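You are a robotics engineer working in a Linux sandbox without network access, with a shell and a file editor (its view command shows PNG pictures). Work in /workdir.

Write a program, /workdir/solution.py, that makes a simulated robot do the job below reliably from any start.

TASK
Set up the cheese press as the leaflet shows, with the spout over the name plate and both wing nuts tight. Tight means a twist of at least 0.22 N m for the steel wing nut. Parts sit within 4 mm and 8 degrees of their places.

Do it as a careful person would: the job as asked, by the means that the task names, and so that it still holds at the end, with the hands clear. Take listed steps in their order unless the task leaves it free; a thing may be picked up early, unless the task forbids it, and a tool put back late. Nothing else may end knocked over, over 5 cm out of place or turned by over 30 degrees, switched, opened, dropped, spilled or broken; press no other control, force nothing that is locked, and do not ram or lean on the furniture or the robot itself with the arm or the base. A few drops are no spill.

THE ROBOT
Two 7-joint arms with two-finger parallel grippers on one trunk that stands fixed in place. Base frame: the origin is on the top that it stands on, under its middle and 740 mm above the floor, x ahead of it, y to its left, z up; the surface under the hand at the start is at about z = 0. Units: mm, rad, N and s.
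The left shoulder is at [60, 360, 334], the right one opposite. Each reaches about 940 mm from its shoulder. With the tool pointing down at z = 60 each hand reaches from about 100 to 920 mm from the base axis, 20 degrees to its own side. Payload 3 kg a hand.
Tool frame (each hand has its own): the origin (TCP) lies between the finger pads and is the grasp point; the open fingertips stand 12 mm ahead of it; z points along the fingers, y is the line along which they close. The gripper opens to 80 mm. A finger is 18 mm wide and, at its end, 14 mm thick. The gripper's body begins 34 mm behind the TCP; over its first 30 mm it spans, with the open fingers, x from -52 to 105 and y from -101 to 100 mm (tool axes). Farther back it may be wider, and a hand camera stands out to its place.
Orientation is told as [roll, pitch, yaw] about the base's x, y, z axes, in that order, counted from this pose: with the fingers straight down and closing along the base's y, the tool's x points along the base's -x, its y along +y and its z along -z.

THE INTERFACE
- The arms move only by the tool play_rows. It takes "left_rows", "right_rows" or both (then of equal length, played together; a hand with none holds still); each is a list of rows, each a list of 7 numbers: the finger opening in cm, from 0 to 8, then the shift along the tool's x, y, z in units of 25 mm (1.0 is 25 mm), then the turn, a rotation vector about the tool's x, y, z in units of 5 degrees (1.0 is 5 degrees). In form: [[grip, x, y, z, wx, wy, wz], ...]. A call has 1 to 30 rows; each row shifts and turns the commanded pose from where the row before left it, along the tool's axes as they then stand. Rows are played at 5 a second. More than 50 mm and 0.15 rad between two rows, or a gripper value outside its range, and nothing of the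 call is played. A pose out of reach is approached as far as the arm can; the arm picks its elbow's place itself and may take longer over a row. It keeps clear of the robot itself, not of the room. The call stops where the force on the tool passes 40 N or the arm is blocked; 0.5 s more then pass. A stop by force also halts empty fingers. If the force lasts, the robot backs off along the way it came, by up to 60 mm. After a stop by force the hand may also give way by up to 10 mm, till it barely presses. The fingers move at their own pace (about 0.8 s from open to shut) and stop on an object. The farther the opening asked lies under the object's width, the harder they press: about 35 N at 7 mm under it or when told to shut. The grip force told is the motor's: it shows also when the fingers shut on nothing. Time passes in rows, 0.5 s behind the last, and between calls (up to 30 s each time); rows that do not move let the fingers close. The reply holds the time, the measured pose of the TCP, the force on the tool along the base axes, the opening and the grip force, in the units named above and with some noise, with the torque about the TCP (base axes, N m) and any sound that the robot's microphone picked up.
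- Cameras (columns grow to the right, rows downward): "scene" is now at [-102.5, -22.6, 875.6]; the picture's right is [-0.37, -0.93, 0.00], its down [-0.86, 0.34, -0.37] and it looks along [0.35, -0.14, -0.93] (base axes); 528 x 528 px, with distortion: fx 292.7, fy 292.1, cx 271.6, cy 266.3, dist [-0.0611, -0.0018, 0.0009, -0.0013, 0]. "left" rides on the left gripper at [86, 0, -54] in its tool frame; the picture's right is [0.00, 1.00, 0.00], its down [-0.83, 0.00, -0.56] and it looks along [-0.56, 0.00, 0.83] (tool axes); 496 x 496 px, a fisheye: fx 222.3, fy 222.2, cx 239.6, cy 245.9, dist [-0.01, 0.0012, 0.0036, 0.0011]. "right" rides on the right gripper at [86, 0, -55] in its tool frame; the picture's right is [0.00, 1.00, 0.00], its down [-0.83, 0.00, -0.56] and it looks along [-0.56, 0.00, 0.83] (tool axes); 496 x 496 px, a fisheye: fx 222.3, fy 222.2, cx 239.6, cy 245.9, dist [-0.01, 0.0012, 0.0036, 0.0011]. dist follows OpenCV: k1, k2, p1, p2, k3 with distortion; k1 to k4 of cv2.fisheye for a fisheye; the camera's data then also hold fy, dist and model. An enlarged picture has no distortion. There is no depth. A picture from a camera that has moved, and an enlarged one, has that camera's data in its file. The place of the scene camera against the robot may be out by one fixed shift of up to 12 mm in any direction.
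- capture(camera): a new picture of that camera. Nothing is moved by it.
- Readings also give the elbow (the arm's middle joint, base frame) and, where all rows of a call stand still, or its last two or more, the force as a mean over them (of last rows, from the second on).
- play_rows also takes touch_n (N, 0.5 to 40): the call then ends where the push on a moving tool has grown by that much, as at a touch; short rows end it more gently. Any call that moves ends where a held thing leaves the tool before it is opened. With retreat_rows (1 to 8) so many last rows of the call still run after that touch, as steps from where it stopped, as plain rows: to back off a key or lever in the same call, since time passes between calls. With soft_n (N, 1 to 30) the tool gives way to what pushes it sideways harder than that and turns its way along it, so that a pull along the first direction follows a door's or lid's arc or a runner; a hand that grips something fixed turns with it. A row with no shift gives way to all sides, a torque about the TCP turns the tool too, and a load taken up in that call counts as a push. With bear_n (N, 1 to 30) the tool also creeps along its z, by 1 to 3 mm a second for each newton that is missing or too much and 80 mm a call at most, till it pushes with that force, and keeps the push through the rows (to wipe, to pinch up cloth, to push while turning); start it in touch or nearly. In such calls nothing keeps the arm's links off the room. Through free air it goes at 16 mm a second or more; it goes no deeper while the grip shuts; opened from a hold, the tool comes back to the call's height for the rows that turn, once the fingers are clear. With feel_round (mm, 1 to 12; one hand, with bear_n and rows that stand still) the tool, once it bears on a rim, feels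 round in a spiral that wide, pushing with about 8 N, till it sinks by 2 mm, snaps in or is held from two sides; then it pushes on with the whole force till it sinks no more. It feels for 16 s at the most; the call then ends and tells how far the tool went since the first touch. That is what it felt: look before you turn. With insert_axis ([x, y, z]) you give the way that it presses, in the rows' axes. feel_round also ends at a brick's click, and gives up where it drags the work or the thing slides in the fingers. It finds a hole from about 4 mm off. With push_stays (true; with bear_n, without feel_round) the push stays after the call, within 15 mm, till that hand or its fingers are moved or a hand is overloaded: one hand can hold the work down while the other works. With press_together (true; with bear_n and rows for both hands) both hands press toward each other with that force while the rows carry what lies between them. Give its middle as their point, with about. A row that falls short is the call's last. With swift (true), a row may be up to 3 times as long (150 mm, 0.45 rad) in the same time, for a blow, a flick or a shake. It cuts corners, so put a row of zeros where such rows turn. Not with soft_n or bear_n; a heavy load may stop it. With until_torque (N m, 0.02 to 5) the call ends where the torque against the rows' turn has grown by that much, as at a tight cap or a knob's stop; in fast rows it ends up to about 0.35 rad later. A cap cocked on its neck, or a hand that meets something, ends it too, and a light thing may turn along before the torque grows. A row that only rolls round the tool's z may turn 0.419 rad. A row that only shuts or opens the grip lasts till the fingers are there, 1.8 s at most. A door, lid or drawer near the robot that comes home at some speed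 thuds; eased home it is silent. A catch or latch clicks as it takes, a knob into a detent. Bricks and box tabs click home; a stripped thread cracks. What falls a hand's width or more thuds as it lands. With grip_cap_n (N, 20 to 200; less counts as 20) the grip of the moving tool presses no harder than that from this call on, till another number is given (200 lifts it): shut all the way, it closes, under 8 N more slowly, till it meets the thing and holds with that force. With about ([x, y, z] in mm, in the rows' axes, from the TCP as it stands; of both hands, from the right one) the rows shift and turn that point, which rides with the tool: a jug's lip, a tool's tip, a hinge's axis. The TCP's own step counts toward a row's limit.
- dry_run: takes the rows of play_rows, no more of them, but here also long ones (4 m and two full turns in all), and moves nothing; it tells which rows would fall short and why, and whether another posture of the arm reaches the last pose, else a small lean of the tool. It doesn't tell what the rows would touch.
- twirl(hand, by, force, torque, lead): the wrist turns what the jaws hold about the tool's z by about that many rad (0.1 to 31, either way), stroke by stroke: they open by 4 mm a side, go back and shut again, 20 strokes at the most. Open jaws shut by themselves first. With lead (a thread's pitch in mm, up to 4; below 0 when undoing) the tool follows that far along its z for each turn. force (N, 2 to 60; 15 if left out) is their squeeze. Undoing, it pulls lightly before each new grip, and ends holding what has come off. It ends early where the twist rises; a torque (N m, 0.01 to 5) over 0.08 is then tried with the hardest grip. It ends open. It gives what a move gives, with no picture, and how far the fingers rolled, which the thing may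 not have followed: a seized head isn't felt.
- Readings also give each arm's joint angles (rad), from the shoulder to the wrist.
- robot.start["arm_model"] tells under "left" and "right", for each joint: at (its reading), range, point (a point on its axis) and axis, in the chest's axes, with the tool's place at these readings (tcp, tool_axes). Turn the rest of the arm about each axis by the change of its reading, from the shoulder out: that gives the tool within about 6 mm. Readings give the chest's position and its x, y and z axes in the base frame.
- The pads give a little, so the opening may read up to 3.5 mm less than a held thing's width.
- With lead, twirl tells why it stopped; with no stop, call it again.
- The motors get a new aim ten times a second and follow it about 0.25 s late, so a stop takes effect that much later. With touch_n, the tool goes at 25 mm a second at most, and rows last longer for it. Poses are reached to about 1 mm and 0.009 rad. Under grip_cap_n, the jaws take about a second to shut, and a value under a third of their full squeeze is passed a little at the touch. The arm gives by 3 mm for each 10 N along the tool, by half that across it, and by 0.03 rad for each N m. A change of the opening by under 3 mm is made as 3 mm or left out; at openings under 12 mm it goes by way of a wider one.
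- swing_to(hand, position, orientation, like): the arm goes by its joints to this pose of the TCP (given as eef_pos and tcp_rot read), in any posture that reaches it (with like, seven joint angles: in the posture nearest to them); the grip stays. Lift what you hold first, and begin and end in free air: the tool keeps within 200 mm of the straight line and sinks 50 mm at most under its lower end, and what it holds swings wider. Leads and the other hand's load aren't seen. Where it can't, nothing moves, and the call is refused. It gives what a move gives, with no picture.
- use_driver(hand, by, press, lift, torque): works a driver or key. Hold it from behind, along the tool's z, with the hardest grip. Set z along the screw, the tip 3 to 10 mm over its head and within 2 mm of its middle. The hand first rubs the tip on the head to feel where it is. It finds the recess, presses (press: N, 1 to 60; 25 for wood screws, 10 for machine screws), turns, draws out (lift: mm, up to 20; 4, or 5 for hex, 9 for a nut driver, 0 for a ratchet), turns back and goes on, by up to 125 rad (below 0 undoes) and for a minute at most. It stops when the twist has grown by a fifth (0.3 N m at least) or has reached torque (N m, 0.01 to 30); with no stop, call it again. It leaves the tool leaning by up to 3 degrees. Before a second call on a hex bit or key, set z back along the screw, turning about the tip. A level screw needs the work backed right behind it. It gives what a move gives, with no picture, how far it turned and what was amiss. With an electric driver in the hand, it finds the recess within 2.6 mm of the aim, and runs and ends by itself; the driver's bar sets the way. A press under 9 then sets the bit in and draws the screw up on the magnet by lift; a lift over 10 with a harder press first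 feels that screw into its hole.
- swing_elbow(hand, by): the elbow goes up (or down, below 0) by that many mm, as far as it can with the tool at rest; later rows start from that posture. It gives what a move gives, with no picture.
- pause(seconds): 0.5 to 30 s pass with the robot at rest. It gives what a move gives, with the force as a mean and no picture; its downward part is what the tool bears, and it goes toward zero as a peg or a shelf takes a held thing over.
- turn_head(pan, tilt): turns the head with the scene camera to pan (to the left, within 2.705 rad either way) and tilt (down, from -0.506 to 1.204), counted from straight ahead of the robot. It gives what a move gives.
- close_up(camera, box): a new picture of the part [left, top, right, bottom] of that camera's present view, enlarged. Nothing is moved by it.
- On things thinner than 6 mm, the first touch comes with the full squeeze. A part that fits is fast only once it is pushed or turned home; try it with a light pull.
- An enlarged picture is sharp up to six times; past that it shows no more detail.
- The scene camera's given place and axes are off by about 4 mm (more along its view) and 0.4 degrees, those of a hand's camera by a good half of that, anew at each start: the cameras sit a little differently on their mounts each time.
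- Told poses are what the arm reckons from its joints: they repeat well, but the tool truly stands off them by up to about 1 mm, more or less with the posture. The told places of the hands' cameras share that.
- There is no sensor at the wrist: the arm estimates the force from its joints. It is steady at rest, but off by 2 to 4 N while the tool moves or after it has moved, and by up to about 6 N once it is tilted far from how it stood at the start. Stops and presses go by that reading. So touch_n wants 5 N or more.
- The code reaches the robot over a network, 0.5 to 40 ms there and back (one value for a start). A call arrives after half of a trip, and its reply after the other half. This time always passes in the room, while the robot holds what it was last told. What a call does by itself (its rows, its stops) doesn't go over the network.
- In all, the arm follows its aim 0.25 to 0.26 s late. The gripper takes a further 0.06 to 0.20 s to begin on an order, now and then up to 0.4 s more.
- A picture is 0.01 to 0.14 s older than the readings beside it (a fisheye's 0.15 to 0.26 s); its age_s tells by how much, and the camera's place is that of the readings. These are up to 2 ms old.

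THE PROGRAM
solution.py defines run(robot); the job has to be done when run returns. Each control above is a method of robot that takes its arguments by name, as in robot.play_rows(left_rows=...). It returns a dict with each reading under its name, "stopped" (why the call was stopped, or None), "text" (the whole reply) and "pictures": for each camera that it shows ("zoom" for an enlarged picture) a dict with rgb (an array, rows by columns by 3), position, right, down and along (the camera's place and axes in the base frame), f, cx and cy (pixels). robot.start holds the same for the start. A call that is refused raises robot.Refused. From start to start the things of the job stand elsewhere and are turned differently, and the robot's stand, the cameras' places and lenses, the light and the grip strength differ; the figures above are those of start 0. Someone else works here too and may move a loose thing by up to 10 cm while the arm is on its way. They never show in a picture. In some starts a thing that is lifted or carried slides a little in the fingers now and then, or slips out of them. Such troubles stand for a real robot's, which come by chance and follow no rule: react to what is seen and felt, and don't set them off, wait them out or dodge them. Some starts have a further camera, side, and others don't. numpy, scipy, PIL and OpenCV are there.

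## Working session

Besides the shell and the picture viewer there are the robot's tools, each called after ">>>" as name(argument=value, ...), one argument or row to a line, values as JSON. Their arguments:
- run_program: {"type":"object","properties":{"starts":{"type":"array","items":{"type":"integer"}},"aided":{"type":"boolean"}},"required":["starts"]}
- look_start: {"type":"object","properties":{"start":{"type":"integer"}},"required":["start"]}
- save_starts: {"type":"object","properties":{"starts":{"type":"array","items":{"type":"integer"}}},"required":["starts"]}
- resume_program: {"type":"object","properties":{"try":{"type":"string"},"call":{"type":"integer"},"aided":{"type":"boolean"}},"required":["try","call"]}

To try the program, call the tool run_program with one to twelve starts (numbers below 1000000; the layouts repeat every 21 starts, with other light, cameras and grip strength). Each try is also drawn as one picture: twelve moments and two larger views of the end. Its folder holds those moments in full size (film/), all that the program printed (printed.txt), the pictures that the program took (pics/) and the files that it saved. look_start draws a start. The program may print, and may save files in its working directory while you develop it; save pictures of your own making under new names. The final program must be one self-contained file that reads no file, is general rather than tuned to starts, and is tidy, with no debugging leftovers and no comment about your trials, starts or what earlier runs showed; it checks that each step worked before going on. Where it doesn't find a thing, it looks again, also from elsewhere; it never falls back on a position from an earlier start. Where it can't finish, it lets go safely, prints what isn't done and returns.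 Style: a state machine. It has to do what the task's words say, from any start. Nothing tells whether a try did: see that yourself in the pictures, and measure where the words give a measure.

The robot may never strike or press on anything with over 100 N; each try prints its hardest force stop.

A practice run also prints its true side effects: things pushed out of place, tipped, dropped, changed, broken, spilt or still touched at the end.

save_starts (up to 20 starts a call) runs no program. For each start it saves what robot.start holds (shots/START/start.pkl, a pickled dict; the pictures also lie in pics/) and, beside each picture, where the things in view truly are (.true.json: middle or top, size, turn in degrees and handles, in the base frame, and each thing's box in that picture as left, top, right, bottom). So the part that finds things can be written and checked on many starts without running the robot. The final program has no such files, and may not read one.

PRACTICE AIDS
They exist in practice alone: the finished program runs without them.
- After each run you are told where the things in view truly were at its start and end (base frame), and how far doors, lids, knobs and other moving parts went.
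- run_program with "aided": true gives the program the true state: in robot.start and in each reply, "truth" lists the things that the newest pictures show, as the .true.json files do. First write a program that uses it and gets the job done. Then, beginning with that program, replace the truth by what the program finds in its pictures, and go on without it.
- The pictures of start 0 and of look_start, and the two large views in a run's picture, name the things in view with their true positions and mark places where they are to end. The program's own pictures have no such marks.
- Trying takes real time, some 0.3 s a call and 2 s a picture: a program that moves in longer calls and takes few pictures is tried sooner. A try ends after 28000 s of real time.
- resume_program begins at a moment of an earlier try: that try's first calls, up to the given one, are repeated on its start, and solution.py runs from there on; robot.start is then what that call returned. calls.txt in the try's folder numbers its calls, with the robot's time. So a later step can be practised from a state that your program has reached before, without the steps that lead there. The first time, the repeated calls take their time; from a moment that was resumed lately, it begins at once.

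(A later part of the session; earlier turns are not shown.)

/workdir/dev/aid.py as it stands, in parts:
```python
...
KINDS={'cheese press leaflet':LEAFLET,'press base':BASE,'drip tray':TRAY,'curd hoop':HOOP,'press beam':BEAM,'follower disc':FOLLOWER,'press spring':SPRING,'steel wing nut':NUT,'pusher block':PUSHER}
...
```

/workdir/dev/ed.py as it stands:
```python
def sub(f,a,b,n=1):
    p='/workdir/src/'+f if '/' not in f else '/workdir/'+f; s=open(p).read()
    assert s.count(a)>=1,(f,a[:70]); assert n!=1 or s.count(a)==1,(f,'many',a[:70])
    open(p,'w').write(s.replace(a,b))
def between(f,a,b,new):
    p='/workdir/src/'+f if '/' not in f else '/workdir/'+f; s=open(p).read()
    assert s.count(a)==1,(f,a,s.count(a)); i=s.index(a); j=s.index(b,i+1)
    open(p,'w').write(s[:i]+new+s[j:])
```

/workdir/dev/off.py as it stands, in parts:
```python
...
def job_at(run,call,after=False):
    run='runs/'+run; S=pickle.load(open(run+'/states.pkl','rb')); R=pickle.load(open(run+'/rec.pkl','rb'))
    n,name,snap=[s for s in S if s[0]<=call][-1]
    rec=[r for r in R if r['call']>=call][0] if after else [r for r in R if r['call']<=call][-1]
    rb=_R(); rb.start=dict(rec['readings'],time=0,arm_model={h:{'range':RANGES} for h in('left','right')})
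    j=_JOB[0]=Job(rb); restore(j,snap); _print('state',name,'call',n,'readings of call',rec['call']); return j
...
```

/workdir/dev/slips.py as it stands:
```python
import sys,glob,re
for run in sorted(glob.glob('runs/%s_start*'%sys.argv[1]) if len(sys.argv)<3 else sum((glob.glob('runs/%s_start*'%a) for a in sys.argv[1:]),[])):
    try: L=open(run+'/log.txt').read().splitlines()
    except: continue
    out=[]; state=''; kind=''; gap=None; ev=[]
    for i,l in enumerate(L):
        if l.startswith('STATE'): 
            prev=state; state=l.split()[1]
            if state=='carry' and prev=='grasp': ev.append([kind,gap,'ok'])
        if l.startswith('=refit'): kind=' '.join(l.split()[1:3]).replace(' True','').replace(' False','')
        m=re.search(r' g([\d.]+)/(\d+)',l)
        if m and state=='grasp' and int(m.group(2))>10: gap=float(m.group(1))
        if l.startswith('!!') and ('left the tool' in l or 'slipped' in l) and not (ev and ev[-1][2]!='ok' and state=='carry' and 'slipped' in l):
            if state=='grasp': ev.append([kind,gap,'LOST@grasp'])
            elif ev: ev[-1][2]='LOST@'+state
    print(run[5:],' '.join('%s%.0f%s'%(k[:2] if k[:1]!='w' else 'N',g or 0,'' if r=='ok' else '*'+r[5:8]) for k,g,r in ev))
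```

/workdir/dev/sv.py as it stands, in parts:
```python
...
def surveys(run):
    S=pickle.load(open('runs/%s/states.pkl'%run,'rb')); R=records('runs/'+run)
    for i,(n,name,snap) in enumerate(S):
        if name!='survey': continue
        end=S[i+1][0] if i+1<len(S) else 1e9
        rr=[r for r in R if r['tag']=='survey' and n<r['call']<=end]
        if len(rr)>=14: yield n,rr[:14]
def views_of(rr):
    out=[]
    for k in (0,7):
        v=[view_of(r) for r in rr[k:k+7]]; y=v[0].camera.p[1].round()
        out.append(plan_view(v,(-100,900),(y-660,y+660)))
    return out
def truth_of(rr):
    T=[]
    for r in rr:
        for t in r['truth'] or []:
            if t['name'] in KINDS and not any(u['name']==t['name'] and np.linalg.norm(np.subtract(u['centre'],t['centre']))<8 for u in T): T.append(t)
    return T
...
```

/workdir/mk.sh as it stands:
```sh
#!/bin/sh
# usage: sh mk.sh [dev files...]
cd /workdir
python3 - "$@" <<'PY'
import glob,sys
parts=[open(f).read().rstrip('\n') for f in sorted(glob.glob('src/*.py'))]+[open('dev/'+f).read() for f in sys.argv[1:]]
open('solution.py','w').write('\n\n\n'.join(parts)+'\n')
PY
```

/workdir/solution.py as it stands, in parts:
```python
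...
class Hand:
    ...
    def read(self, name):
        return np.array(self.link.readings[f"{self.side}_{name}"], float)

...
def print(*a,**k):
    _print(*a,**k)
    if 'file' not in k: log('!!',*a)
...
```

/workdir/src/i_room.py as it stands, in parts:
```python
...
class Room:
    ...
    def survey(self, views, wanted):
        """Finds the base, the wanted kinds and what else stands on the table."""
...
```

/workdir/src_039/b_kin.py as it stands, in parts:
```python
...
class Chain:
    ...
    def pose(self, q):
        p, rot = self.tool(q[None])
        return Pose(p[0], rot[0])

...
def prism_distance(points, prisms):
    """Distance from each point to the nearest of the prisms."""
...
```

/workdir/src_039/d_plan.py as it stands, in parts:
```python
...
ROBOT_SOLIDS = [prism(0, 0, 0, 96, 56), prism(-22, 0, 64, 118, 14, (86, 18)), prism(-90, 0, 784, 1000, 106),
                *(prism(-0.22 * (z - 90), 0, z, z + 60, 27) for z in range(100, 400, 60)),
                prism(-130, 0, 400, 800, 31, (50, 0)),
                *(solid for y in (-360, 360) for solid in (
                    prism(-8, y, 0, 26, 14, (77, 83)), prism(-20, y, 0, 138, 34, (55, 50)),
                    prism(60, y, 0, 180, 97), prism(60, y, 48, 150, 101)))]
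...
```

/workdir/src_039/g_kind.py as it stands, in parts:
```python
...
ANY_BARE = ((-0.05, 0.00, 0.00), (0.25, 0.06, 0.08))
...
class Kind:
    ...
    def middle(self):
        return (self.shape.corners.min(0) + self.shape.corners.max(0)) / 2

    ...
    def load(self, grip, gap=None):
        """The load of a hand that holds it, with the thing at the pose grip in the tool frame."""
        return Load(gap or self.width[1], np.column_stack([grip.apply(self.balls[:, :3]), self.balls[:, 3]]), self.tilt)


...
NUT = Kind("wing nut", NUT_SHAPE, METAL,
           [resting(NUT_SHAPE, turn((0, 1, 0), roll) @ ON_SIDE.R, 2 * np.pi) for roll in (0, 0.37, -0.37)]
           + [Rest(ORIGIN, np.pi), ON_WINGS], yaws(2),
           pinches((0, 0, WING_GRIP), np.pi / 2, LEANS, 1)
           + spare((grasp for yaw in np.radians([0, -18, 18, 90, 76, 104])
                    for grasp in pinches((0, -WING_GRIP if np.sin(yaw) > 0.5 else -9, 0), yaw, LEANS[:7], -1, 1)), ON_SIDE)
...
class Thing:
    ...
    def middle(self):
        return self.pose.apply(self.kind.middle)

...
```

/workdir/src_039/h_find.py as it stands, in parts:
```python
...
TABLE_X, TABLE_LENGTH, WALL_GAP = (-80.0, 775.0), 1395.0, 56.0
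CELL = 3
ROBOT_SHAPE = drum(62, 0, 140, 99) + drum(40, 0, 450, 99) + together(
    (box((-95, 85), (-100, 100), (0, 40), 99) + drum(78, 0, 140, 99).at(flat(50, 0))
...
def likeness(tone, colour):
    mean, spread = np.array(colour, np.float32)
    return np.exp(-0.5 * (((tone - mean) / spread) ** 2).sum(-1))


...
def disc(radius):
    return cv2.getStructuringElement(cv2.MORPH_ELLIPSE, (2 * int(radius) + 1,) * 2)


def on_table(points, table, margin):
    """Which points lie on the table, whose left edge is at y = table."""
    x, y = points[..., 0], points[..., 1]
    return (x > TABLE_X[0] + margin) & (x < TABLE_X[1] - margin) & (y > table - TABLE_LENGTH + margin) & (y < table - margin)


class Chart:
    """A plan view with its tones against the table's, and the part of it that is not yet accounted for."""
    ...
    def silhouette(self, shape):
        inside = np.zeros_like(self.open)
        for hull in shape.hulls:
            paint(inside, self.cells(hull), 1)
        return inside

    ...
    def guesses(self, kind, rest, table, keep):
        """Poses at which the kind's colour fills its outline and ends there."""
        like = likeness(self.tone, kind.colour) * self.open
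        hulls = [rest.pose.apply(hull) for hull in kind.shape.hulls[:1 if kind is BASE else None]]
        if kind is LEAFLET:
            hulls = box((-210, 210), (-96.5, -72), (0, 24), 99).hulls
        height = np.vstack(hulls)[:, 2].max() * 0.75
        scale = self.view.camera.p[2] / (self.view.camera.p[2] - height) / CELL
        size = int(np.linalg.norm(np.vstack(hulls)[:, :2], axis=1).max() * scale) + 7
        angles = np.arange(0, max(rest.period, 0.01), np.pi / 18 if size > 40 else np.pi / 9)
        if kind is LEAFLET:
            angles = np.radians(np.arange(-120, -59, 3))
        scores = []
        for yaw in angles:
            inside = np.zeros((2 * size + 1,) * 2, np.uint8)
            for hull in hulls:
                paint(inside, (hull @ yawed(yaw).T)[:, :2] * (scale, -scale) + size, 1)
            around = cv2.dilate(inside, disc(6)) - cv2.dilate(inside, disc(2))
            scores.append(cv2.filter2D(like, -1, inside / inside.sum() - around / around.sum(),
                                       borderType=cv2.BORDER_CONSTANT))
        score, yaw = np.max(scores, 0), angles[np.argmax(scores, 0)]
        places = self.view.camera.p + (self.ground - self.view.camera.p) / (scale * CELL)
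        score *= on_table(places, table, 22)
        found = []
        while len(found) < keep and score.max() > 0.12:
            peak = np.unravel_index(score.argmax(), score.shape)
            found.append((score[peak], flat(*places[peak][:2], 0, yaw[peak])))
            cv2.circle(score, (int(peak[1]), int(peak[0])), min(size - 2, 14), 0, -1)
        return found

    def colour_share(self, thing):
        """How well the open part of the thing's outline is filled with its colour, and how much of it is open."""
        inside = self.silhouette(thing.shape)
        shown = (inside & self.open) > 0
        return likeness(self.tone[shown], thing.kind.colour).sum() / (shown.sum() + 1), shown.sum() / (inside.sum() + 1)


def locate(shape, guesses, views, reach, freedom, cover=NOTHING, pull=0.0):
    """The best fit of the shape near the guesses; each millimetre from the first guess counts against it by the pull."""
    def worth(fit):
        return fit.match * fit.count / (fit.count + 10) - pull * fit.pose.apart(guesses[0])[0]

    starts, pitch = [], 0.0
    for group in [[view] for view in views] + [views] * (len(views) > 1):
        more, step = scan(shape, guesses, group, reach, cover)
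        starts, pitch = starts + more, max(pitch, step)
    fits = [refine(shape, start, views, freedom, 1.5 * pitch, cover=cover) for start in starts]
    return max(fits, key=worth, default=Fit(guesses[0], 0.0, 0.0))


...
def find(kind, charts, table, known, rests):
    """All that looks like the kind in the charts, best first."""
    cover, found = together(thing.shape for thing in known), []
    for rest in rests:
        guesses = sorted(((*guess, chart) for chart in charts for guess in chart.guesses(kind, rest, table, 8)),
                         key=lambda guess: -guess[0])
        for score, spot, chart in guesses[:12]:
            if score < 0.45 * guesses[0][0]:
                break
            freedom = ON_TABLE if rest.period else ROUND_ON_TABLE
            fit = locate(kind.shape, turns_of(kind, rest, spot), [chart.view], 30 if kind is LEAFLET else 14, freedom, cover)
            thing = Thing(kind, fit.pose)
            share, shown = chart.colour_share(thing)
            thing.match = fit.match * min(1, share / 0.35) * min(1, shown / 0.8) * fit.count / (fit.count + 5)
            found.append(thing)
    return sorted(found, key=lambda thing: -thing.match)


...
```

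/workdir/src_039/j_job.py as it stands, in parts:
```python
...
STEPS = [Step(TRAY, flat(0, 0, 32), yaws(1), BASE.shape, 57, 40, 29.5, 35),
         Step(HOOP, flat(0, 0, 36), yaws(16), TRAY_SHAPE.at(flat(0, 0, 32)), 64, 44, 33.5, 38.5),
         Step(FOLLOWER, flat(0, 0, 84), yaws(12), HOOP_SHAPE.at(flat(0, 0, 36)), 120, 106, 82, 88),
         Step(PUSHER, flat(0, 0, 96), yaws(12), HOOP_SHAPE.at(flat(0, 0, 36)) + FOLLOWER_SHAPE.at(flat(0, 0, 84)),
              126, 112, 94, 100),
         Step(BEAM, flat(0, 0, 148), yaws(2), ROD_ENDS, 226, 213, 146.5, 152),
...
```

```bash
cd /workdir; awk 'length>120{print FILENAME":"FNR": "length}' src/*.py; cat > dev/lint.py <<'E'
import ast,re,collections,sys
s=open('/workdir/solution.py').read(); t=ast.parse(s)
names=collections.Counter(re.findall(r'[A-Za-z_][A-Za-z_0-9]*',re.sub(r'""".*?"""|#.*','',s,flags=re.S) if 0 else s))
defs=set()
for n in ast.walk(t):
    if isinstance(n,(ast.FunctionDef,ast.ClassDef)): defs.add(n.name)
    if isinstance(n,ast.Name) and isinstance(n.ctx,ast.Store): defs.add(n.id)
    if isinstance(n,ast.Attribute) and isinstance(n.ctx,ast.Store): defs.add(n.attr)
    if isinstance(n,(ast.Import,ast.ImportFrom)): defs|={a.asname or a.name for a in n.names}
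loads=collections.Counter([n.id for n in ast.walk(t) if isinstance(n,ast.Name) and isinstance(n.ctx,ast.Load)]+[n.attr for n in ast.walk(t) if isinstance(n,ast.Attribute) and isinstance(n.ctx,ast.Load)])
print('unused:',sorted(d for d in defs if not loads[d]))
for f in ast.walk(t):
    if isinstance(f,ast.FunctionDef):
        ld={n.id for n in ast.walk(f) if isinstance(n,ast.Name) and isinstance(n.ctx,ast.Load)}
        st={n.id for n in ast.walk(f) if isinstance(n,ast.Name) and isinstance(n.ctx,ast.Store)}|{a.arg for a in f.args.args}
        if st-ld-{'_','self','cls'}: print(f.name,st-ld-{'_','self','cls'})
print('long:',[i+1 for i,l in enumerate(s.split('\n')) if len(l)>120], 'lines',s.count('\n'))
E
cp solution.py /tmp/sol_dev.py; sh mk.sh; python3 dev/lint.py; cat src/e_shape.py
```

```text
src/d_plan.py:77: 121
src/d_plan.py:136: 122
src/f_see.py:58: 123
src/g_kind.py:128: 121
src/g_kind.py:146: 143
src/g_kind.py:151: 123
src/g_kind.py:161: 123
src/h_find.py:27: 125
src/h_find.py:121: 121
src/h_find.py:156: 125
src/i_room.py:142: 127
src/j_job.py:45: 123
src/j_job.py:92: 123
src/j_job.py:157: 122
src/j_job.py:363: 125
src/j_job.py:376: 125
src/j_job.py:552: 121
unused: ['WING_HALF', '_', '__add__', '__matmul__', 'approach', 'check', 'finish', 'give_up', 'read_plate', 'recover']
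long: [500, 559, 865, 1137, 1155, 1160, 1170, 1231, 1325, 1360, 1529, 1633, 1680, 1745, 1951, 1964, 2140] lines 2357
# ---------------------------------------------------------------------------------------------
# Shapes: the edges that a camera sees of a thing, and what the thing hides
# ---------------------------------------------------------------------------------------------
ORIGIN = flat(0, 0)
NONE = np.zeros(3)


def edge_rows(points, tangents, face_a, face_b, radius=0.0, weight=1.0):
    """Edge samples: place, direction, the normals of both faces, rounding and weight."""
    columns = [np.broadcast_to(v, (len(points), 3)) for v in (points, tangents, face_a, face_b)]
    return np.column_stack([*columns, np.full(len(points), radius), np.full(len(points), weight)])


def line(a, b, face_a, face_b, step, radius=0.0, weight=1.0):
    a, b = np.array(a, float), np.array(b, float)
    count = max(2, round(np.linalg.norm(b - a) / step))
    points = a + (b - a) * ((np.arange(count) + 0.5) / count)[:, None]
    return edge_rows(points, unit(b - a), face_a, face_b, radius, weight)


def ring(radius, z, step, outward=1, upward=1, rounding=0.0, weight=1.0):
    spokes = circle(1, 0, max(12, round(2 * np.pi * radius / step)))
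    return edge_rows(spokes * radius + UP * z, np.cross(UP, spokes), UP * upward, spokes * outward, rounding, weight)


def walls(outline, z0, z1):
    """The planes (normal, offset) that bound a convex upright solid."""
    corners = np.column_stack([outline[:, :2], np.zeros(len(outline))])
    normals = unit(np.cross(np.roll(corners, -1, 0) - corners, UP))
    return np.vstack([np.column_stack([normals, (normals * corners).sum(1)]), (0, 0, 1, z1), (0, 0, -1, -z0)])


@dataclass
class Shape:
    edges: np.ndarray
    solids: list
    hulls: list

    def __add__(self, other):
        return Shape(np.vstack([self.edges, other.edges]), self.solids + other.solids, self.hulls + other.hulls)

    def at(self, pose):
        edges = self.edges.copy()
        edges[:, :12] = (edges[:, :12].reshape(-1, 3) @ pose.R.T).reshape(-1, 12)
        edges[:, :3] += pose.p

        def moved(planes):
            normals = planes[:, :3] @ pose.R.T
            return np.column_stack([normals, planes[:, 3] + normals @ pose.p])

        return Shape(edges, [[moved(planes) for planes in solid] for solid in self.solids],
                     [pose.apply(hull) for hull in self.hulls])

    def thinned(self, by):
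        """The same shape, with its rounded edges drawn in."""
        return Shape(self.edges - by * np.eye(14)[12], self.solids, self.hulls)

    @property
    def corners(self):
        return np.vstack(self.hulls)

    def hides(self, eye, points):
        """Which of the points lie behind the shape. A solid is its outer planes, then those of its hollow."""
        hidden = np.zeros(len(points), bool)
        for solid in self.solids:
            spans = []
            for planes, slack in zip(solid, (-0.4, 0.4)):
                rate = (points - eye) @ planes[:, :3].T + 1e-9
                cross = (planes[:, 3] + slack - planes[:, :3] @ eye) / rate
                spans.append((np.where(rate < 0, cross, 0).max(1), np.where(rate > 0, cross, 1).min(1, initial=1)))
            (enter, leave), hollow = spans[0], spans[1:]
            hit = enter < leave
            for hollow_enter, hollow_leave in hollow:
                hit &= (hollow_enter > enter) | (hollow_leave < leave)
            hidden |= hit
        return hidden

    def outline(self, eye, cover):
        """The edge samples seen from the eye, their directions along and across, weights, and which are rims."""
        points, tangents, face_a, face_b = np.split(self.edges[:, :12], 4, 1)
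        radius, weight = self.edges[:, 12:13], self.edges[:, 13]
        toward = eye - points
        toward -= tangents * (toward * tangents).sum(1, keepdims=True)
        distance = np.linalg.norm(toward, axis=1, keepdims=True)
        toward /= distance
        facing = np.stack([(face_a * toward).sum(1), (face_b * toward).sum(1)])
        rim = facing.min(0) <= 0
        across = np.cross(tangents, toward)
        across[(across * (face_a + face_b)).sum(1) < 0] *= -1
        slant = np.minimum(radius / distance, 1)
        points = points + radius * np.where(rim[:, None], toward * slant + across * np.sqrt(1 - slant ** 2),
                                            (face_a + face_b) / np.sqrt(2))
        seen = (facing.max(0) >= 0) & (distance[:, 0] > radius[:, 0] + 1)
        seen[seen] = ~(self + cover).hides(eye, points[seen])
        weight = weight * np.where(rim, 1.0, 0.5)
        return points[seen], tangents[seen], across[seen], weight[seen], rim[seen]


NOTHING = Shape(np.zeros((0, 14)), [], [])


def together(shapes):
    return sum(shapes, NOTHING)


def marks(*edges):
    return Shape(np.vstack(edges), [], [])


def slab(outline, z0, z1, step, rounding=0.0):
    """An upright solid over a convex, anticlockwise outline, grown by the rounding."""
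    outline = np.array(outline, float)
    planes, edges = walls(outline, z0, z1), []
    sides = planes[:-2, :3]
    for a, b, side, before in zip(outline, np.roll(outline, -1, 0), sides, np.roll(sides, 1, 0)):
        edges += [line((*a, z), (*b, z), UP * way, side, step, rounding) for z, way in ((z0, -1), (z1, 1))]
        if z1 - z0 > step:
            edges.append(line((*a, z0), (*a, z1), side, before, step, rounding))
    planes[:, 3] += 0.6 * rounding
    hull = np.array([(*corner, z) for corner in outline for z in (z0, z1)])
    return Shape(np.vstack(edges), [[planes]], [hull])


def box(x, y, z, step, rounding=0.0):
    """A box over the ranges x, y and z."""
    (x0, x1), (y0, y1), (z0, z1) = np.array([x, y, z], float) + (rounding, -rounding)
    return slab([(x0, y0), (x1, y0), (x1, y1), (x0, y1)], z0, z1, step, rounding)


def drum(radius, z0, z1, step, rounding=0.0, bore=0.0, floor=0.0):
    """An upright cylinder, hollow down to the floor if it has a bore."""
    edges = [ring(radius - rounding, z0 + rounding, step, 1, -1, rounding),
             ring(radius - rounding, z1 - rounding, step, 1, 1, rounding),
             line(UP * z0, UP * z1, NONE, NONE, step, radius), line(UP * z1, UP * z0, NONE, NONE, step, radius)]
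    solid = [walls(circle(radius - 0.4 * rounding, 0, 24), z0 + 0.4 * rounding, z1 - 0.4 * rounding)]
    if bore:
        edges.append(ring(bore, z1, step, -1))
        solid.append(walls(circle(bore * 1.01, 0, 24), floor, z1 + 5))
    return Shape(np.vstack(edges), [solid], [np.vstack([circle(radius, z, 16) for z in (z0, z1)])])


def gripper_shape(gap):
    """The gripper's body and fingers in the tool frame, a little oversize."""
    pad = gap / 2
    finger = (box((-10.5, 10.5), (pad - 0.5, pad + 15), (-8, 13.5), 99)
              + slab([(pad + 7, -6), (pad + 12, -36), (pad + 30, -36), (pad + 30, -20), (pad + 17, -6)], -12, 12, 99)
              .at(Pose(NONE, np.array([[0, 0, 1], [1, 0, 0], [0, 1, 0]], float))))
    return box((-23, 23), (-103, 103), (-110, -32), 99) + finger + finger.at(flat(0, 0, 0, np.pi))
```

```bash
cd /workdir; for r in runs/03[5-9]_*; do grep -B3 "^!! \(carry\|seat\|grasp\|lay_down\).*\(left the tool\|slipped\)" $r/log.txt | grep "left the tool\|slipped" | grep "^  #" | sed "s|^|$(basename $r) |" | awk '{print $1,$2,$3,$4,$6,$7,$8}' ; done | cut -c1-100 | head -80
```

```text
035_start1 #195 play_ r p[469.7, 35.7, 131.4]
035_start2 #195 play_ l p[470.8, 131.8, 124.9]
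035_start4 #56 swing l p[181.7, -33.1, 152.4]
035_start4 #244 play_ l p[460.8, -75.2, 96.8]
035_start4 #599 play_ r p[332.4, -109.3, 250.0]
035_start5 #538 play_ l p[278.4, -82.6, 94.5]
035_start9 #126 swing r p[404.7, -478.7, 267.2]
036_start65 #289 swing r p[379.8, -432.4, 187.9]
036_start65 #495 swing r p[412.2, -336.9, 254.2]
036_start65 #566 play_ l p[236.1, -93.9, 231.0]
036_start70 #143 play_ l p[352.7, -332.4, 88.1]
036_start71 #153 swing r p[305.2, -542.5, 89.0]
036_start71 #445 swing r p[460.8, -554.8, 124.7]
036_start71 #590 swing r p[361.2, 65.7, 213.0]
036_start71 #703 swing r p[275.7, 25.1, 230.6]
036_start71 #827 swing r p[512.7, 7.9, 125.9]
036_start75 #101 play_ r p[408.8, -1.9, 160.5]
036_start75 #374 play_ r p[123.6, 171.5, 93.0]
036_start78 #395 play_ r p[77.3, 201.2, 93.2]
036_start80 #640 play_ l p[270.9, -87.1, 118.7]
036_start82 #773 play_ r p[307.4, 50.4, 226.0]
037_start101 #1044 play_ l p[391.8, 78.4, 225.8]
037_start102 #247 swing l p[292.1, -166.4, 297.6]
037_start85 #160 play_ r p[194.8, 109.9, 84.0]
037_start85 #962 swing l p[437.4, -56.1, 170.4]
037_start86 #346 play_ r p[15.2, -186.6, 70.6]
037_start86 #504 swing r p[422.5, -317.7, 222.1]
037_start86 #704 play_ r p[398.3, 89.6, 51.5]
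037_start92 #61 swing r p[247.9, 145.1, 158.5]
038_start101 #270 play_ r p[400.5, 83.7, 228.0]
038_start86 #56 play_ l p[308.1, -283.9, 87.0]
038_start92 #314 play_ r p[374.8, -87.8, 227.5]
039_start108 #244 swing l p[264.9, -86.2, 170.7]
039_start108 #282 play_ r p[252.7, -85.9, 66.6]
039_start108 #471 play_ l p[213.9, 134.5, 66.5]
039_start110 #146 swing r p[435.4, -100.6, 162.3]
039_start111 #108 play_ l p[384.0, 94.6, 133.7]
039_start111 #341 swing r p[341.0, 266.8, 135.1]
039_start111 #479 play_ l p[122.7, 152.2, 68.3]
039_start115 #60 play_ r p[251.4, 52.9, 69.2]
039_start115 #151 play_ l p[306.9, -370.3, 145.7]
039_start115 #487 play_ r p[280.6, -624.4, 101.0]
039_start115 #604 play_ r p[285.2, -651.7, 101.1]
039_start122 #390 play_ l p[272.1, -86.6, 98.3]
```

```bash
cat /tmp/bash_jobs.1000/7b38e789e012/stdout | cut -c1-250; cat /tmp/bash_jobs.1000/7b38e789e012/stderr
```

```text
2
               total        used        free      shared  buff/cache   available
Mem:               3           0           3           0           0           3
/dev/vda        252G  6.7G   75G   9% /
181 surveys
036_start65 573 BAD [] MISSED [('steel wing nut', [234.0, -90.0, 221.0], 0)]
036_start65 593 BAD [] MISSED [('steel wing nut', [234.0, -90.0, 221.0], 0)]
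036_start65 613 BAD [] MISSED [('steel wing nut', [234.0, -90.0, 221.0], 0)]
036_start65 633 BAD [] MISSED [('steel wing nut', [234.0, -90.0, 221.0], 0)]
036_start65 653 BAD [] MISSED [('steel wing nut', [234.0, -90.0, 221.0], 0)]
036_start65 673 BAD [] MISSED [('steel wing nut', [234.0, -90.0, 221.0], 0)]
036_start65 693 BAD [] MISSED [('steel wing nut', [234.0, -90.0, 221.0], 0)]
036_start82 790 BAD [] MISSED [('steel wing nut', [289.0, 35.0, 181.0], 0)]
036_start82 837 BAD [] MISSED [('steel wing nut', [289.0, 35.0, 181.0], 0)]
036_start82 896 BAD [] MISSED [('steel wing nut', [289.0, 35.0, 181.0], 0)]
036_start82 940 BAD [] MISSED [('steel wing nut', [289.0, 35.0, 181.0], 0)]
036_start82 999 BAD [] MISSED [('steel wing nut', [289.0, 35.0, 181.0], 0)]
036_start82 1069 BAD [] MISSED [('steel wing nut', [289.0, 35.0, 181.0], 0)]
036_start82 1135 BAD [] MISSED [('steel wing nut', [289.0, 35.0, 181.0], 0), ('steel wing nut', [134.0, -3.0, 221.0], 0)]
036_start82 1179 BAD [] MISSED [('steel wing nut', [289.0, 35.0, 181.0], 0), ('steel wing nut', [134.0, -3.0, 221.0], 0)]
037_start101 474 BAD [('wing nut', 0.67, [672.0, 592.0, 8.0], 781.2, 90, 90)] MISSED [('steel wing nut', [208.0, -36.0, 8.0], 90)]
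037_start101 1051 BAD [('wing nut', 0.68, [668.0, 586.0, 11.0], 494.5, 0, 0)] MISSED [('steel wing nut', [393.0, 82.0, 220.0], 0)]
037_start101 1069 BAD [('wing nut', 0.66, [672.0, 593.0, 8.0], 503.2, 0, 90)] MISSED [('steel wing nut', [393.0, 82.0, 220.0], 0)]
037_start101 1086 BAD [('wing nut', 0.67, [672.0, 596.0, 8.0], 505.3, 0, 90)] MISSED [('steel wing nut', [393.0, 82.0, 220.0], 0)]
037_start101 1103 BAD [('wing nut', 0.66, [673.0, 579.0, 7.0], 494.9, 0, 119)] MISSED [('steel wing nut', [393.0, 82.0, 220.0], 0)]
037_start102 250 BAD [('beam', 0.94, [481.0, -186.0, 11.0], 1.9, 180, 0)] MISSED []
037_start84 460 BAD [] MISSED [('steel wing nut', [259.0, -35.0, 40.0], 90)]
037_start84 550 BAD [('wing nut', 0.38, [325.0, 43.0, 11.0], 5.3, 38, 0)] MISSED [('steel wing nut', [259.0, -35.0, 40.0], 90)]
037_start84 571 BAD [('wing nut', 0.42, [325.0, 43.0, 11.0], 5.2, 38, 0)] MISSED [('steel wing nut', [259.0, -35.0, 40.0], 90)]
037_start84 598 BAD [('wing nut', 0.42, [324.0, 43.0, 11.0], 5.6, 38, 0)] MISSED [('steel wing nut', [259.0, -35.0, 40.0], 90)]
037_start84 618 BAD [('wing nut', 0.41, [328.0, 51.0, 8.0], 8.3, 38, 90)] MISSED [('steel wing nut', [259.0, -35.0, 40.0], 90)]
037_start84 643 BAD [] MISSED [('steel wing nut', [325.0, 47.0, 15.0], 38), ('steel wing nut', [259.0, -35.0, 40.0], 90)]
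037_start84 682 BAD [('wing nut', 0.42, [324.0, 42.0, 11.0], 5.9, 38, 0)] MISSED [('steel wing nut', [259.0, -35.0, 40.0], 90)]
037_start84 699 BAD [('wing nut', 0.44, [320.0, 49.0, 8.0], 8.2, 38, 90)] MISSED [('steel wing nut', [259.0, -35.0, 40.0], 90)]
037_start84 716 BAD [('wing nut', 0.43, [320.0, 48.0, 8.0], 8.1, 38, 90)] MISSED [('steel wing nut', [259.0, -35.0, 40.0], 90)]
037_start92 768 BAD [] MISSED [('steel wing nut', [502.0, 34.0, 12.0], 0)]
039_start108 474 BAD [('wing nut', 0.64, [670.0, 590.0, 7.0], 651.2, 0, 119)] MISSED [('steel wing nut', [216.0, 124.0, 12.0], 0)]
039_start108 526 BAD [('wing nut', 0.64, [671.0, 600.0, 8.0], 658.9, 0, 90)] MISSED [('steel wing nut', [216.0, 124.0, 12.0], 0)]
039_start108 622 BAD [('wing nut', 0.65, [670.0, 594.0, 8.0], 481.8, 0, 90)] MISSED [('steel wing nut', [216.0, 124.0, 12.0], 0)]
039_start108 641 BAD [('wing nut', 0.64, [671.0, 591.0, 8.0], 480.2, 0, 90)] MISSED [('steel wing nut', [216.0, 124.0, 12.0], 0)]
039_start108 659 BAD [('wing nut', 0.64, [666.0, 587.0, 11.0], 473.0, 0, 0)] MISSED [('steel wing nut', [216.0, 124.0, 12.0], 0)]

real	10m36.794s
user	20m23.297s
sys	0m18.511s
```

```bash
cd /workdir; python3 - <<'E'
import pickle,collections
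res=pickle.load(open('/tmp/sv.pkl','rb'))
C=collections.defaultdict(set)
for run,n,L,M in res:
    for l in L:
        if l[3]<12 and l[4] not in (0,None) and not (l[0]=='wing nut' and l[4]==90): C[l[0],l[4]].add(run)
        if l[0]=='wing nut' and l[4]==0 and l[3]<12: C[l[0],0].add(run)
for k,v in sorted(C.items()): print(k,sorted(v))
import numpy as np
for k in set(l[0] for r in res for l in r[2]):
    m=[l[1] for r in res for l in r[2] if l[0]==k and l[3]<12]; print(k,len(m),np.percentile(m,[0,2,10,50]).round(2))
E
python3 dev/slips.py 035 036 037 2>/dev/null | cut -c1-150; for b in 036 037; do python3 dev/slips.py $b | cut -c1-150; done
```

```text
('beam', 2) ['037_start101']
('beam', 180) ['037_start102']
('pusher', 90) ['035_start2']
('spring', 90) ['036_start78', '039_start122']
('wing nut', 0) ['037_start86']
('wing nut', 38) ['037_start84']
('wing nut', 118) ['035_start5', '036_start71', '036_start75', '037_start101', '037_start85', '037_start86', '037_start92']
spring 199 [0.71 0.75 0.81 0.88]
drip tray 58 [0.73 0.75 0.79 0.84]
beam 84 [0.74 0.81 0.86 0.91]
pusher 73 [0.51 0.52 0.55 0.67]
follower 68 [0.63 0.68 0.71 0.78]
curd hoop 64 [0.69 0.71 0.79 0.88]
wing nut 279 [0.38 0.44 0.71 0.79]
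035_start1 dr3 cu4 fo23 pu42*gra pu41 be34 sp17 sp17 N41 N41
035_start10 dr3 cu4 fo23 pu41 be34 sp17 sp17 N41 N41
035_start11 dr3 cu3 fo23 pu42 be34 sp17 sp18 N41
035_start12 
035_start13 dr3 cu4 fo23 pu41 be34 sp17 sp16 N41 N15
035_start2 dr3 cu4 fo23 pu42*gra pu42 be34 sp18 sp17 N41
035_start3 dr3 cu4 fo23 pu42 be34 sp17 sp18 N15 N40 N15 N40
035_start4 dr3*car dr5 cu3 fo23 pu0*gra pu42 be34 sp17 sp17 N41 N41 N40*sea N40
035_start5 dr3 dr5 dr3 cu3 fo23 pu42 be34 sp17 sp17 N41*gra N41 N41
035_start6 
035_start8 dr3 cu4 fo23 pu42 be34 sp17 sp17 N40
035_start9 dr3 cu4*car cu5 fo23 pu42 be34 sp17 sp18 N41 N41
036_start65 dr3 cu3 fo23 pu41 be34 sp18*car sp18 sp18 N41 N41*car N40*sea
036_start69 dr5 cu3 fo23 pu41 be34 sp18 sp17 N41 N41
036_start70 dr3 cu4 fo0*gra fo23 pu42 be34 sp18 sp18 N41 N41
036_start71 dr3 cu4 fo23*car fo23 pu42 be34 sp18 sp18 N41*car N16 N40*car N41 N40*car N40 N41*car
036_start74 dr4 cu3 fo23 pu41 be34 sp17 sp18 N41 N16
036_start75 dr3 cu0*gra cu3 fo23 pu42 be34 sp16 sp0*gra sp16 N41 N41 N41
036_start77 dr4 cu3 fo23 pu42 be34 sp17 sp17 N41 N41
036_start78 dr3 dr5 cu4 fo23 pu42 be34 sp17 sp0*gra
036_start79 dr5 cu3 fo23 pu41 be34 be34 sp18 sp17 N41 N41
036_start80 dr3 dr3 dr3 dr3 dr5 dr3 dr3 cu4 fo23 pu42 be34 sp17 sp0*gra sp17 N41 N41
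036_start81 dr3 cu4 fo23 pu42 be34 sp17 sp17 N41 N41
036_start82 dr3 cu3 fo23 pu42 be34 be34 sp18 sp18 N41 N41 N14 N40*sea
037_start101 dr4 cu4 fo23 pu41 be34 be34 be34 sp17 sp18 N41 N41 N41 N41 N41 N40*sea
037_start102 dr3 cu4 fo23 pu42 be34*car be34 sp17 sp17 N41 N41
037_start103 dr3 cu4 fo23 pu42 be34 sp18 sp18 N41 N14 N40
037_start84 dr3 cu3 fo23 pu42 be34 sp16 sp18 N41 N41
037_start85 dr3*sea cu4 fo23 pu42 be34 sp17 sp18 N41 N41 N41 N41 N40*car N40
037_start86 dr3 cu4 fo23 pu41 be34 sp18 sp0*gra sp18 N41 N41*car N41 N41 N4*gra N41
037_start87 dr5 cu5 fo23 pu42 be34 be34 be34 be34 be34
037_start88 dr4 cu3 fo23 pu42 be34 sp16 sp17 N41 N41
037_start92 dr4*car dr4 cu4 fo23 pu41 be34 sp18 sp18 N41 N41 N41 N40*car N41
037_start95 dr3 cu4 fo23 pu41 be34 sp17 sp18 N41 N15 N41
037_start97 dr3 cu5 fo23 pu41 be34 sp17
037_start99 dr3 dr5 cu4 fo23 pu42 be34 sp17 sp17 N41 N41
036_start65 dr3 cu3 fo23 pu41 be34 sp18*car sp18 sp18 N41 N41*car N40*sea
036_start69 dr5 cu3 fo23 pu41 be34 sp18 sp17 N41 N41
036_start70 dr3 cu4 fo0*gra fo23 pu42 be34 sp18 sp18 N41 N41
036_start71 dr3 cu4 fo23*car fo23 pu42 be34 sp18 sp18 N41*car N16 N40*car N41 N40*car N40 N41*car
036_start74 dr4 cu3 fo23 pu41 be34 sp17 sp18 N41 N16
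036_start75 dr3 cu0*gra cu3 fo23 pu42 be34 sp16 sp0*gra sp16 N41 N41 N41
036_start77 dr4 cu3 fo23 pu42 be34 sp17 sp17 N41 N41
036_start78 dr3 dr5 cu4 fo23 pu42 be34 sp17 sp0*gra
036_start79 dr5 cu3 fo23 pu41 be34 be34 sp18 sp17 N41 N41
036_start80 dr3 dr3 dr3 dr3 dr5 dr3 dr3 cu4 fo23 pu42 be34 sp17 sp0*gra sp17 N41 N41
036_start81 dr3 cu4 fo23 pu42 be34 sp17 sp17 N41 N41
036_start82 dr3 cu3 fo23 pu42 be34 be34 sp18 sp18 N41 N41 N14 N40*sea
037_start101 dr4 cu4 fo23 pu41 be34 be34 be34 sp17 sp18 N41 N41 N41 N41 N41 N40*sea
037_start102 dr3 cu4 fo23 pu42 be34*car be34 sp17 sp17 N41 N41
037_start103 dr3 cu4 fo23 pu42 be34 sp18 sp18 N41 N14 N40
037_start84 dr3 cu3 fo23 pu42 be34 sp16 sp18 N41 N41
037_start85 dr3*sea cu4 fo23 pu42 be34 sp17 sp18 N41 N41 N41 N41 N40*car N40
037_start86 dr3 cu4 fo23 pu41 be34 sp18 sp0*gra sp18 N41 N41*car N41 N41 N4*gra N41
037_start87 dr5 cu5 fo23 pu42 be34 be34 be34 be34 be34
037_start88 dr4 cu3 fo23 pu42 be34 sp16 sp17 N41 N41
037_start92 dr4*car dr4 cu4 fo23 pu41 be34 sp18 sp18 N41 N41 N41 N40*car N41
037_start95 dr3 cu4 fo23 pu41 be34 sp17 sp18 N41 N15 N41
037_start97 dr3 cu5 fo23 pu41 be34 sp17
037_start99 dr3 dr5 cu4 fo23 pu42 be34 sp17 sp17 N41 N41
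```

```bash
cd /workdir; cat > /tmp/e1.py <<'E'
exec(open('/workdir/dev/ed.py').read())
between('h_find.py','    def colour_share(self, thing):','def locate(','''    def support(self, thing):
        """How well the thing's outline is open and filled with its colour; a small one needs bare table round it."""
        inside = self.silhouette(thing.shape)
        around = cv2.dilate(inside, disc(7)) - cv2.dilate(inside, disc(3))

        def share(region, colour):
            cells = (region & self.open) > 0
            return likeness(self.tone[cells], colour).sum() / (cells.sum() + 1)

        shown = (inside & self.open).sum() / (inside.sum() + 1)
        filled = share(inside, thing.kind.colour) / (0.2 if thing.kind is NUT else 0.35)
        alone = share(around, ANY_BARE) / 0.6 if thing.kind.size < SMALL else 1.0
        return np.minimum((shown / 0.8, filled, alone), 1).prod()


''')
sub('h_find.py','''            share, shown = chart.colour_share(thing)
            thing.match = fit.match * min(1, share / 0.35) * min(1, shown / 0.8) * fit.count / (fit.count + 5)
''','''            thing.match = fit.match * chart.support(thing) * fit.count / (fit.count + 5)
''')
sub('h_find.py','CELL = 3\n','CELL, SMALL = 3, 45.0\n')
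E
cat dev/ed.py; python3 /tmp/e1.py; grep -n "def support" -A18 src/h_find.py | tail -8; cat > /tmp/s2.py <<'E'
exec(open('/workdir/dev/sv.py').read().split("if __name__")[0])
print({k.name:round(k.size) for k in KINDS.values()})
for run,call in (('039_start108',622),('037_start101',474),('037_start84',550),('037_start92',768),('037_start86',710),('035_start2',200),('039_start122',392),('039_start112',0)):
    n,rr=[s for s in surveys(run) if s[0]>=call][0]
    j=job_at(run,n,True); wanted=[s.kind for s in STEPS[len(j.room.placed):]]; j.room.doubted=[]
    T=truth_of(rr)
    def sup(self,thing,_s=Chart.__dict__.get('_s') or Chart.support):
        r=_s(self,thing); inside=self.silhouette(thing.shape); around = cv2.dilate(inside, disc(7)) - cv2.dilate(inside, disc(3))
        sh=lambda reg,c:likeness(self.tone[(reg&self.open)>0],c).sum()/(((reg&self.open)>0).sum()+1)
        thing.f=(round(float(sh(inside,thing.kind.colour)),2),round(float(sh(around,ANY_BARE)),2)); return r
    if '_s' not in Chart.__dict__: Chart._s=Chart.support; Chart.support=sup
    if '_find' not in globals():
        _find=find
        def find(kind,*a):
            f=_find(kind,*a); seen=[]
            for t in f:
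                if kind.size<45 and t.match>0.15 and all(np.linalg.norm(t.middle-s)>17 for s in seen):
                    seen.append(t.middle); d=min([np.linalg.norm(u['centre']-t.middle) for u in T if KINDS[u['name']] is kind],default=999)
                    print('   ',kind.name,'%.2f'%t.match,t.middle.round(),t.f,'ok' if d<12 else 'FALSE','tilt %.0f'%np.degrees(np.arccos(t.pose.R[2,2]*.99999)))
            return f
    j.room.survey(views_of(rr),wanted)
E
python3 /tmp/s2.py
```

```text
def sub(f,a,b,n=1):
    p='/workdir/src/'+f if '/' not in f else '/workdir/'+f; s=open(p).read()
    assert s.count(a)>=1,(f,a[:70]); assert n!=1 or s.count(a)==1,(f,'many',a[:70])
    open(p,'w').write(s.replace(a,b))
def between(f,a,b,new):
    p='/workdir/src/'+f if '/' not in f else '/workdir/'+f; s=open(p).read()
    assert s.count(a)==1,(f,a,s.count(a)); i=s.index(a); j=s.index(b,i+1)
    open(p,'w').write(s[:i]+new+s[j:])
124-        alone = share(around, ANY_BARE) / 0.6 if thing.kind.size < SMALL else 1.0
125-        return np.minimum((shown / 0.8, filled, alone), 1).prod()
126-
127-
128-def locate(shape, guesses, views, reach, freedom, cover=NOTHING, pull=0.0):
129-    """The best fit of the shape near the guesses; each millimetre from the first guess counts against it by the pull."""
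130-    def worth(fit):
131-        return fit.match * fit.count / (fit.count + 10) - pull * fit.pose.apart(guesses[0])[0]
{'leaflet': 266, 'base': 184, 'drip tray': 81, 'curd hoop': 59, 'beam': 112, 'follower': 45, 'spring': 18, 'wing nut': 23, 'pusher': 33}
state survey call 622 readings of call 625
    wing nut 0.47 [216. 129.   8.] (0.17, 0.88) ok tilt 90
    wing nut 0.32 [670. 594.   8.] (0.39, 0.29) FALSE tilt 90
    wing nut 0.63 [217. 128.  11.] (0.18, 0.85) ok tilt 0
    wing nut 0.37 [666. 573.   8.] (0.27, 0.39) FALSE tilt 90
    wing nut 0.34 [670. 597.   8.] (0.35, 0.32) FALSE tilt 90
    wing nut 0.25 [-46. 474.   8.] (0.24, 0.57) FALSE tilt 90
    wing nut 0.22 [ -70. -473.    7.] (0.85, 0.59) FALSE tilt 119
    wing nut 0.20 [-69. 480.  11.] (0.56, 0.57) FALSE tilt 0
state survey call 474 readings of call 479
    spring 0.91 [272. -87.  16.] (0.51, 0.89) ok tilt 0
    spring 0.91 [199. 220.  16.] (0.47, 0.89) ok tilt 0
    wing nut 0.82 [ 232. -306.    8.] (0.49, 0.9) ok tilt 90
    wing nut 0.59 [216. -33.   8.] (0.28, 0.87) ok tilt 90
    wing nut 0.33 [672. 592.   8.] (0.36, 0.29) FALSE tilt 90
    wing nut 0.77 [ 232. -307.    8.] (0.53, 0.9) ok tilt 90
    wing nut 0.61 [216. -31.   7.] (0.29, 0.87) ok tilt 119
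    wing nut 0.35 [675. 570.   8.] (0.33, 0.34) FALSE tilt 90
    wing nut 0.32 [671. 593.   7.] (0.4, 0.3) FALSE tilt 119
    wing nut 0.21 [ -55. -492.    8.] (0.27, 0.52) FALSE tilt 90
    wing nut 0.18 [-62. 488.   7.] (0.17, 0.61) FALSE tilt 119
state survey call 550 readings of call 555
    wing nut 0.24 [-54. 487.   8.] (0.23, 0.6) FALSE tilt 90
    wing nut 0.47 [ 137. -341.   11.] (0.21, 0.74) FALSE tilt 0
    wing nut 0.43 [325.  43.  11.] (0.27, 0.52) ok tilt 0
    wing nut 0.39 [ 130. -396.   11.] (0.22, 0.79) FALSE tilt 0
    wing nut 0.20 [ -68. -481.    7.] (0.78, 0.55) FALSE tilt 119
    wing nut 0.19 [-71. 473.   7.] (0.79, 0.58) FALSE tilt 119
    wing nut 0.17 [ -47. -475.    8.] (0.4, 0.48) FALSE tilt 90
state survey call 768 readings of call 773
    wing nut 0.36 [501.  47.   8.] (0.15, 0.87) FALSE tilt 90
    wing nut 0.30 [499.  18.   8.] (0.13, 0.87) FALSE tilt 90
    wing nut 0.18 [-70. 473.   8.] (0.82, 0.57) FALSE tilt 90
    wing nut 0.41 [507.  35.   8.] (0.15, 0.9) ok tilt 90
    wing nut 0.21 [ -69. -475.    7.] (0.82, 0.56) FALSE tilt 119
    wing nut 0.20 [ -47. -482.    8.] (0.26, 0.52) FALSE tilt 90
    wing nut 0.19 [-68. 472.   7.] (0.8, 0.56) FALSE tilt 119Traceback (most recent call last):
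  File "/tmp/s2.py", line 4, in <module>
    n,rr=[s for s in surveys(run) if s[0]>=call][0]
         ~~~~~~~~~~~~~~~~~~~~~~~~~~~~~~~~~~~~~~~^^^
IndexError: list index out of range
```

```bash
cd /workdir; cat > /tmp/e1.py <<'E'
exec(open('/workdir/dev/ed.py').read())
sub('h_find.py','''        alone = share(around, ANY_BARE) / 0.6 if thing.kind.size < SMALL else 1.0
''','''        alone = (share(around, ANY_BARE) / 0.72) ** 1.5 if thing.kind.size < SMALL else 1.0
''')
sub('h_find.py','CELL, SMALL = 3, 45.0\n','CELL, SMALL = 3, 40.0\n')
sub('h_find.py','''        score *= on_table(places, table, 22)
''','''        score *= on_table(places, table, 22) & (prism_distance(places, ROBOT_SOLIDS) > 0)
''')
E
python3 /tmp/e1.py; sed -i "s/('037_start86',710)/('037_start86',600)/" /tmp/s2.py; sed -i 's/t.match>0.15/t.match>0.28/' /tmp/s2.py; python3 /tmp/s2.py; grep -n "STATE\|=plan\|!!\|=found push\|=refit push\|=let_in push" runs/035_start2/log.txt | cut -c1-170 | sed -n '24,48p'
```

```text
{'leaflet': 266, 'base': 184, 'drip tray': 81, 'curd hoop': 59, 'beam': 112, 'follower': 45, 'spring': 18, 'wing nut': 23, 'pusher': 33}
state survey call 622 readings of call 625
    wing nut 0.47 [216. 129.   8.] (0.17, 0.88) ok tilt 90
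    wing nut 0.63 [217. 128.  11.] (0.18, 0.85) ok tilt 0
state survey call 474 readings of call 479
    spring 0.91 [272. -87.  16.] (0.51, 0.89) ok tilt 0
    spring 0.91 [199. 220.  16.] (0.47, 0.89) ok tilt 0
    wing nut 0.82 [ 232. -306.    8.] (0.49, 0.9) ok tilt 90
    wing nut 0.59 [216. -33.   8.] (0.28, 0.87) ok tilt 90
    wing nut 0.77 [ 232. -307.    8.] (0.53, 0.9) ok tilt 90
    wing nut 0.61 [216. -31.   7.] (0.29, 0.87) ok tilt 119
state survey call 550 readings of call 555
    wing nut 0.30 [325.  43.  11.] (0.27, 0.52) ok tilt 0
state survey call 768 readings of call 773
    wing nut 0.36 [501.  47.   8.] (0.15, 0.87) FALSE tilt 90
    wing nut 0.30 [499.  18.   8.] (0.13, 0.87) FALSE tilt 90
    wing nut 0.41 [507.  35.   8.] (0.15, 0.9) ok tilt 90
state survey call 621 readings of call 626
    wing nut 0.76 [408.  92.   8.] (0.57, 0.9) ok tilt 90
state survey call 360 readings of call 365
    spring 0.79 [  13. -187.   16.] (0.52, 0.82) ok tilt 0
    wing nut 0.79 [ 305. -283.    8.] (0.43, 0.85) ok tilt 90
    wing nut 0.73 [ 219. -523.    8.] (0.31, 0.84) ok tilt 90
state survey call 393 readings of call 397
    spring 0.68 [281. -56.  16.] (0.38, 0.87) ok tilt 0
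    spring 0.80 [276. -60.   9.] (0.59, 0.92) ok tilt 90
    wing nut 0.80 [210. -39.   8.] (0.44, 0.88) ok tilt 90
    wing nut 0.72 [ 231. -306.    8.] (0.57, 0.92) ok tilt 90
state survey call 13 readings of call 13
    follower 0.84 [ 351. -333.   18.] (0.81, 0.85) ok tilt 0
    spring 0.90 [ 350. -234.   16.] (0.61, 0.88) ok tilt 0
    spring 0.88 [  67. -104.   16.] (0.58, 0.79) ok tilt 0
    wing nut 0.79 [ 317. -180.    8.] (0.57, 0.89) ok tilt 90
    wing nut 0.76 [ 255. -180.    8.] (0.52, 0.89) ok tilt 90
    pusher 0.61 [195. 114.  26.] (0.36, 0.84) ok tilt 0
    pusher 0.45 [196. 114.  21.] (0.31, 0.86) ok tilt 90
190:STATE approach call 127 t126 placed 2 setbacks 0
204:STATE grasp call 137 t136 placed 2 setbacks 0
214:STATE carry call 146 t144 placed 2 setbacks 0
221:STATE seat call 151 t149 placed 2 setbacks 0
247:STATE check call 171 t166 placed 2 setbacks 0
254:STATE choose call 175 t169 placed 3 setbacks 0
255:=plan pusher left cost 0.9 (0.2 0.2) press grasp [ 0.  0. 41.] lean 0.00 [0.52 0.14 0.   2.5  0.   0.5  0.52] [ 1.04 -0.04 -0.    2.22 -0.    0.97  0.51]
257:STATE approach call 175 t169 placed 3 setbacks 0
264:=refit pusher True m0.77 n102 at [470.9 131.3  26. ] err [-0.1 -0.7  0. ] yaw 0/176.0 tilt 0/0
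270:=refit pusher True m0.80 n102 at [470.9 131.6  26. ] err [-0.1 -0.4  0. ] yaw 0/176.0 tilt 0/0
272:STATE grasp call 186 t182 placed 3 setbacks 0
282:!! grasp: the left arm was hindered: stopped in row 7 (left hand): the held thing left the tool; the commanded pose is now the measured one
283:STATE recover call 195 t191 placed 3 setbacks 1
287:STATE survey call 198 t197 placed 3 setbacks 1
315:=found pusher 0.55 at [483.7  89.7  20.8] err [-1.3 -5.3 -0.2] yaw 19/-161.0 tilt 90/90
318:STATE choose call 216 t204 placed 3 setbacks 1
319:=plan pusher left cost 8.9 (3.3 1.6) press grasp [ 0.  0. 41.] lean 1.00 [-0.15  0.77  0.94  1.9  -0.82  1.47 -0.03] [ 0.6   0.72  0.83  1.41 -0.65  2.25 -3.26]
321:STATE approach call 216 t204 placed 3 setbacks 1
328:=refit pusher True m0.81 n109 at [484.8  93.8  20.8] err [-0.2 -1.2 -0.2] yaw -116/-161.0 tilt 90/90
334:=refit pusher True m0.81 n133 at [485.1  93.6  20.8] err [ 0.1 -1.4 -0.2] yaw -116/-161.0 tilt 90/90
336:STATE grasp call 227 t222 placed 3 setbacks 1
344:STATE carry call 234 t231 placed 3 setbacks 1
351:STATE seat call 239 t240 placed 3 setbacks 1
372:=let_in pusher True foot 96.5
376:STATE check call 258 t257 placed 3 setbacks 1
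```

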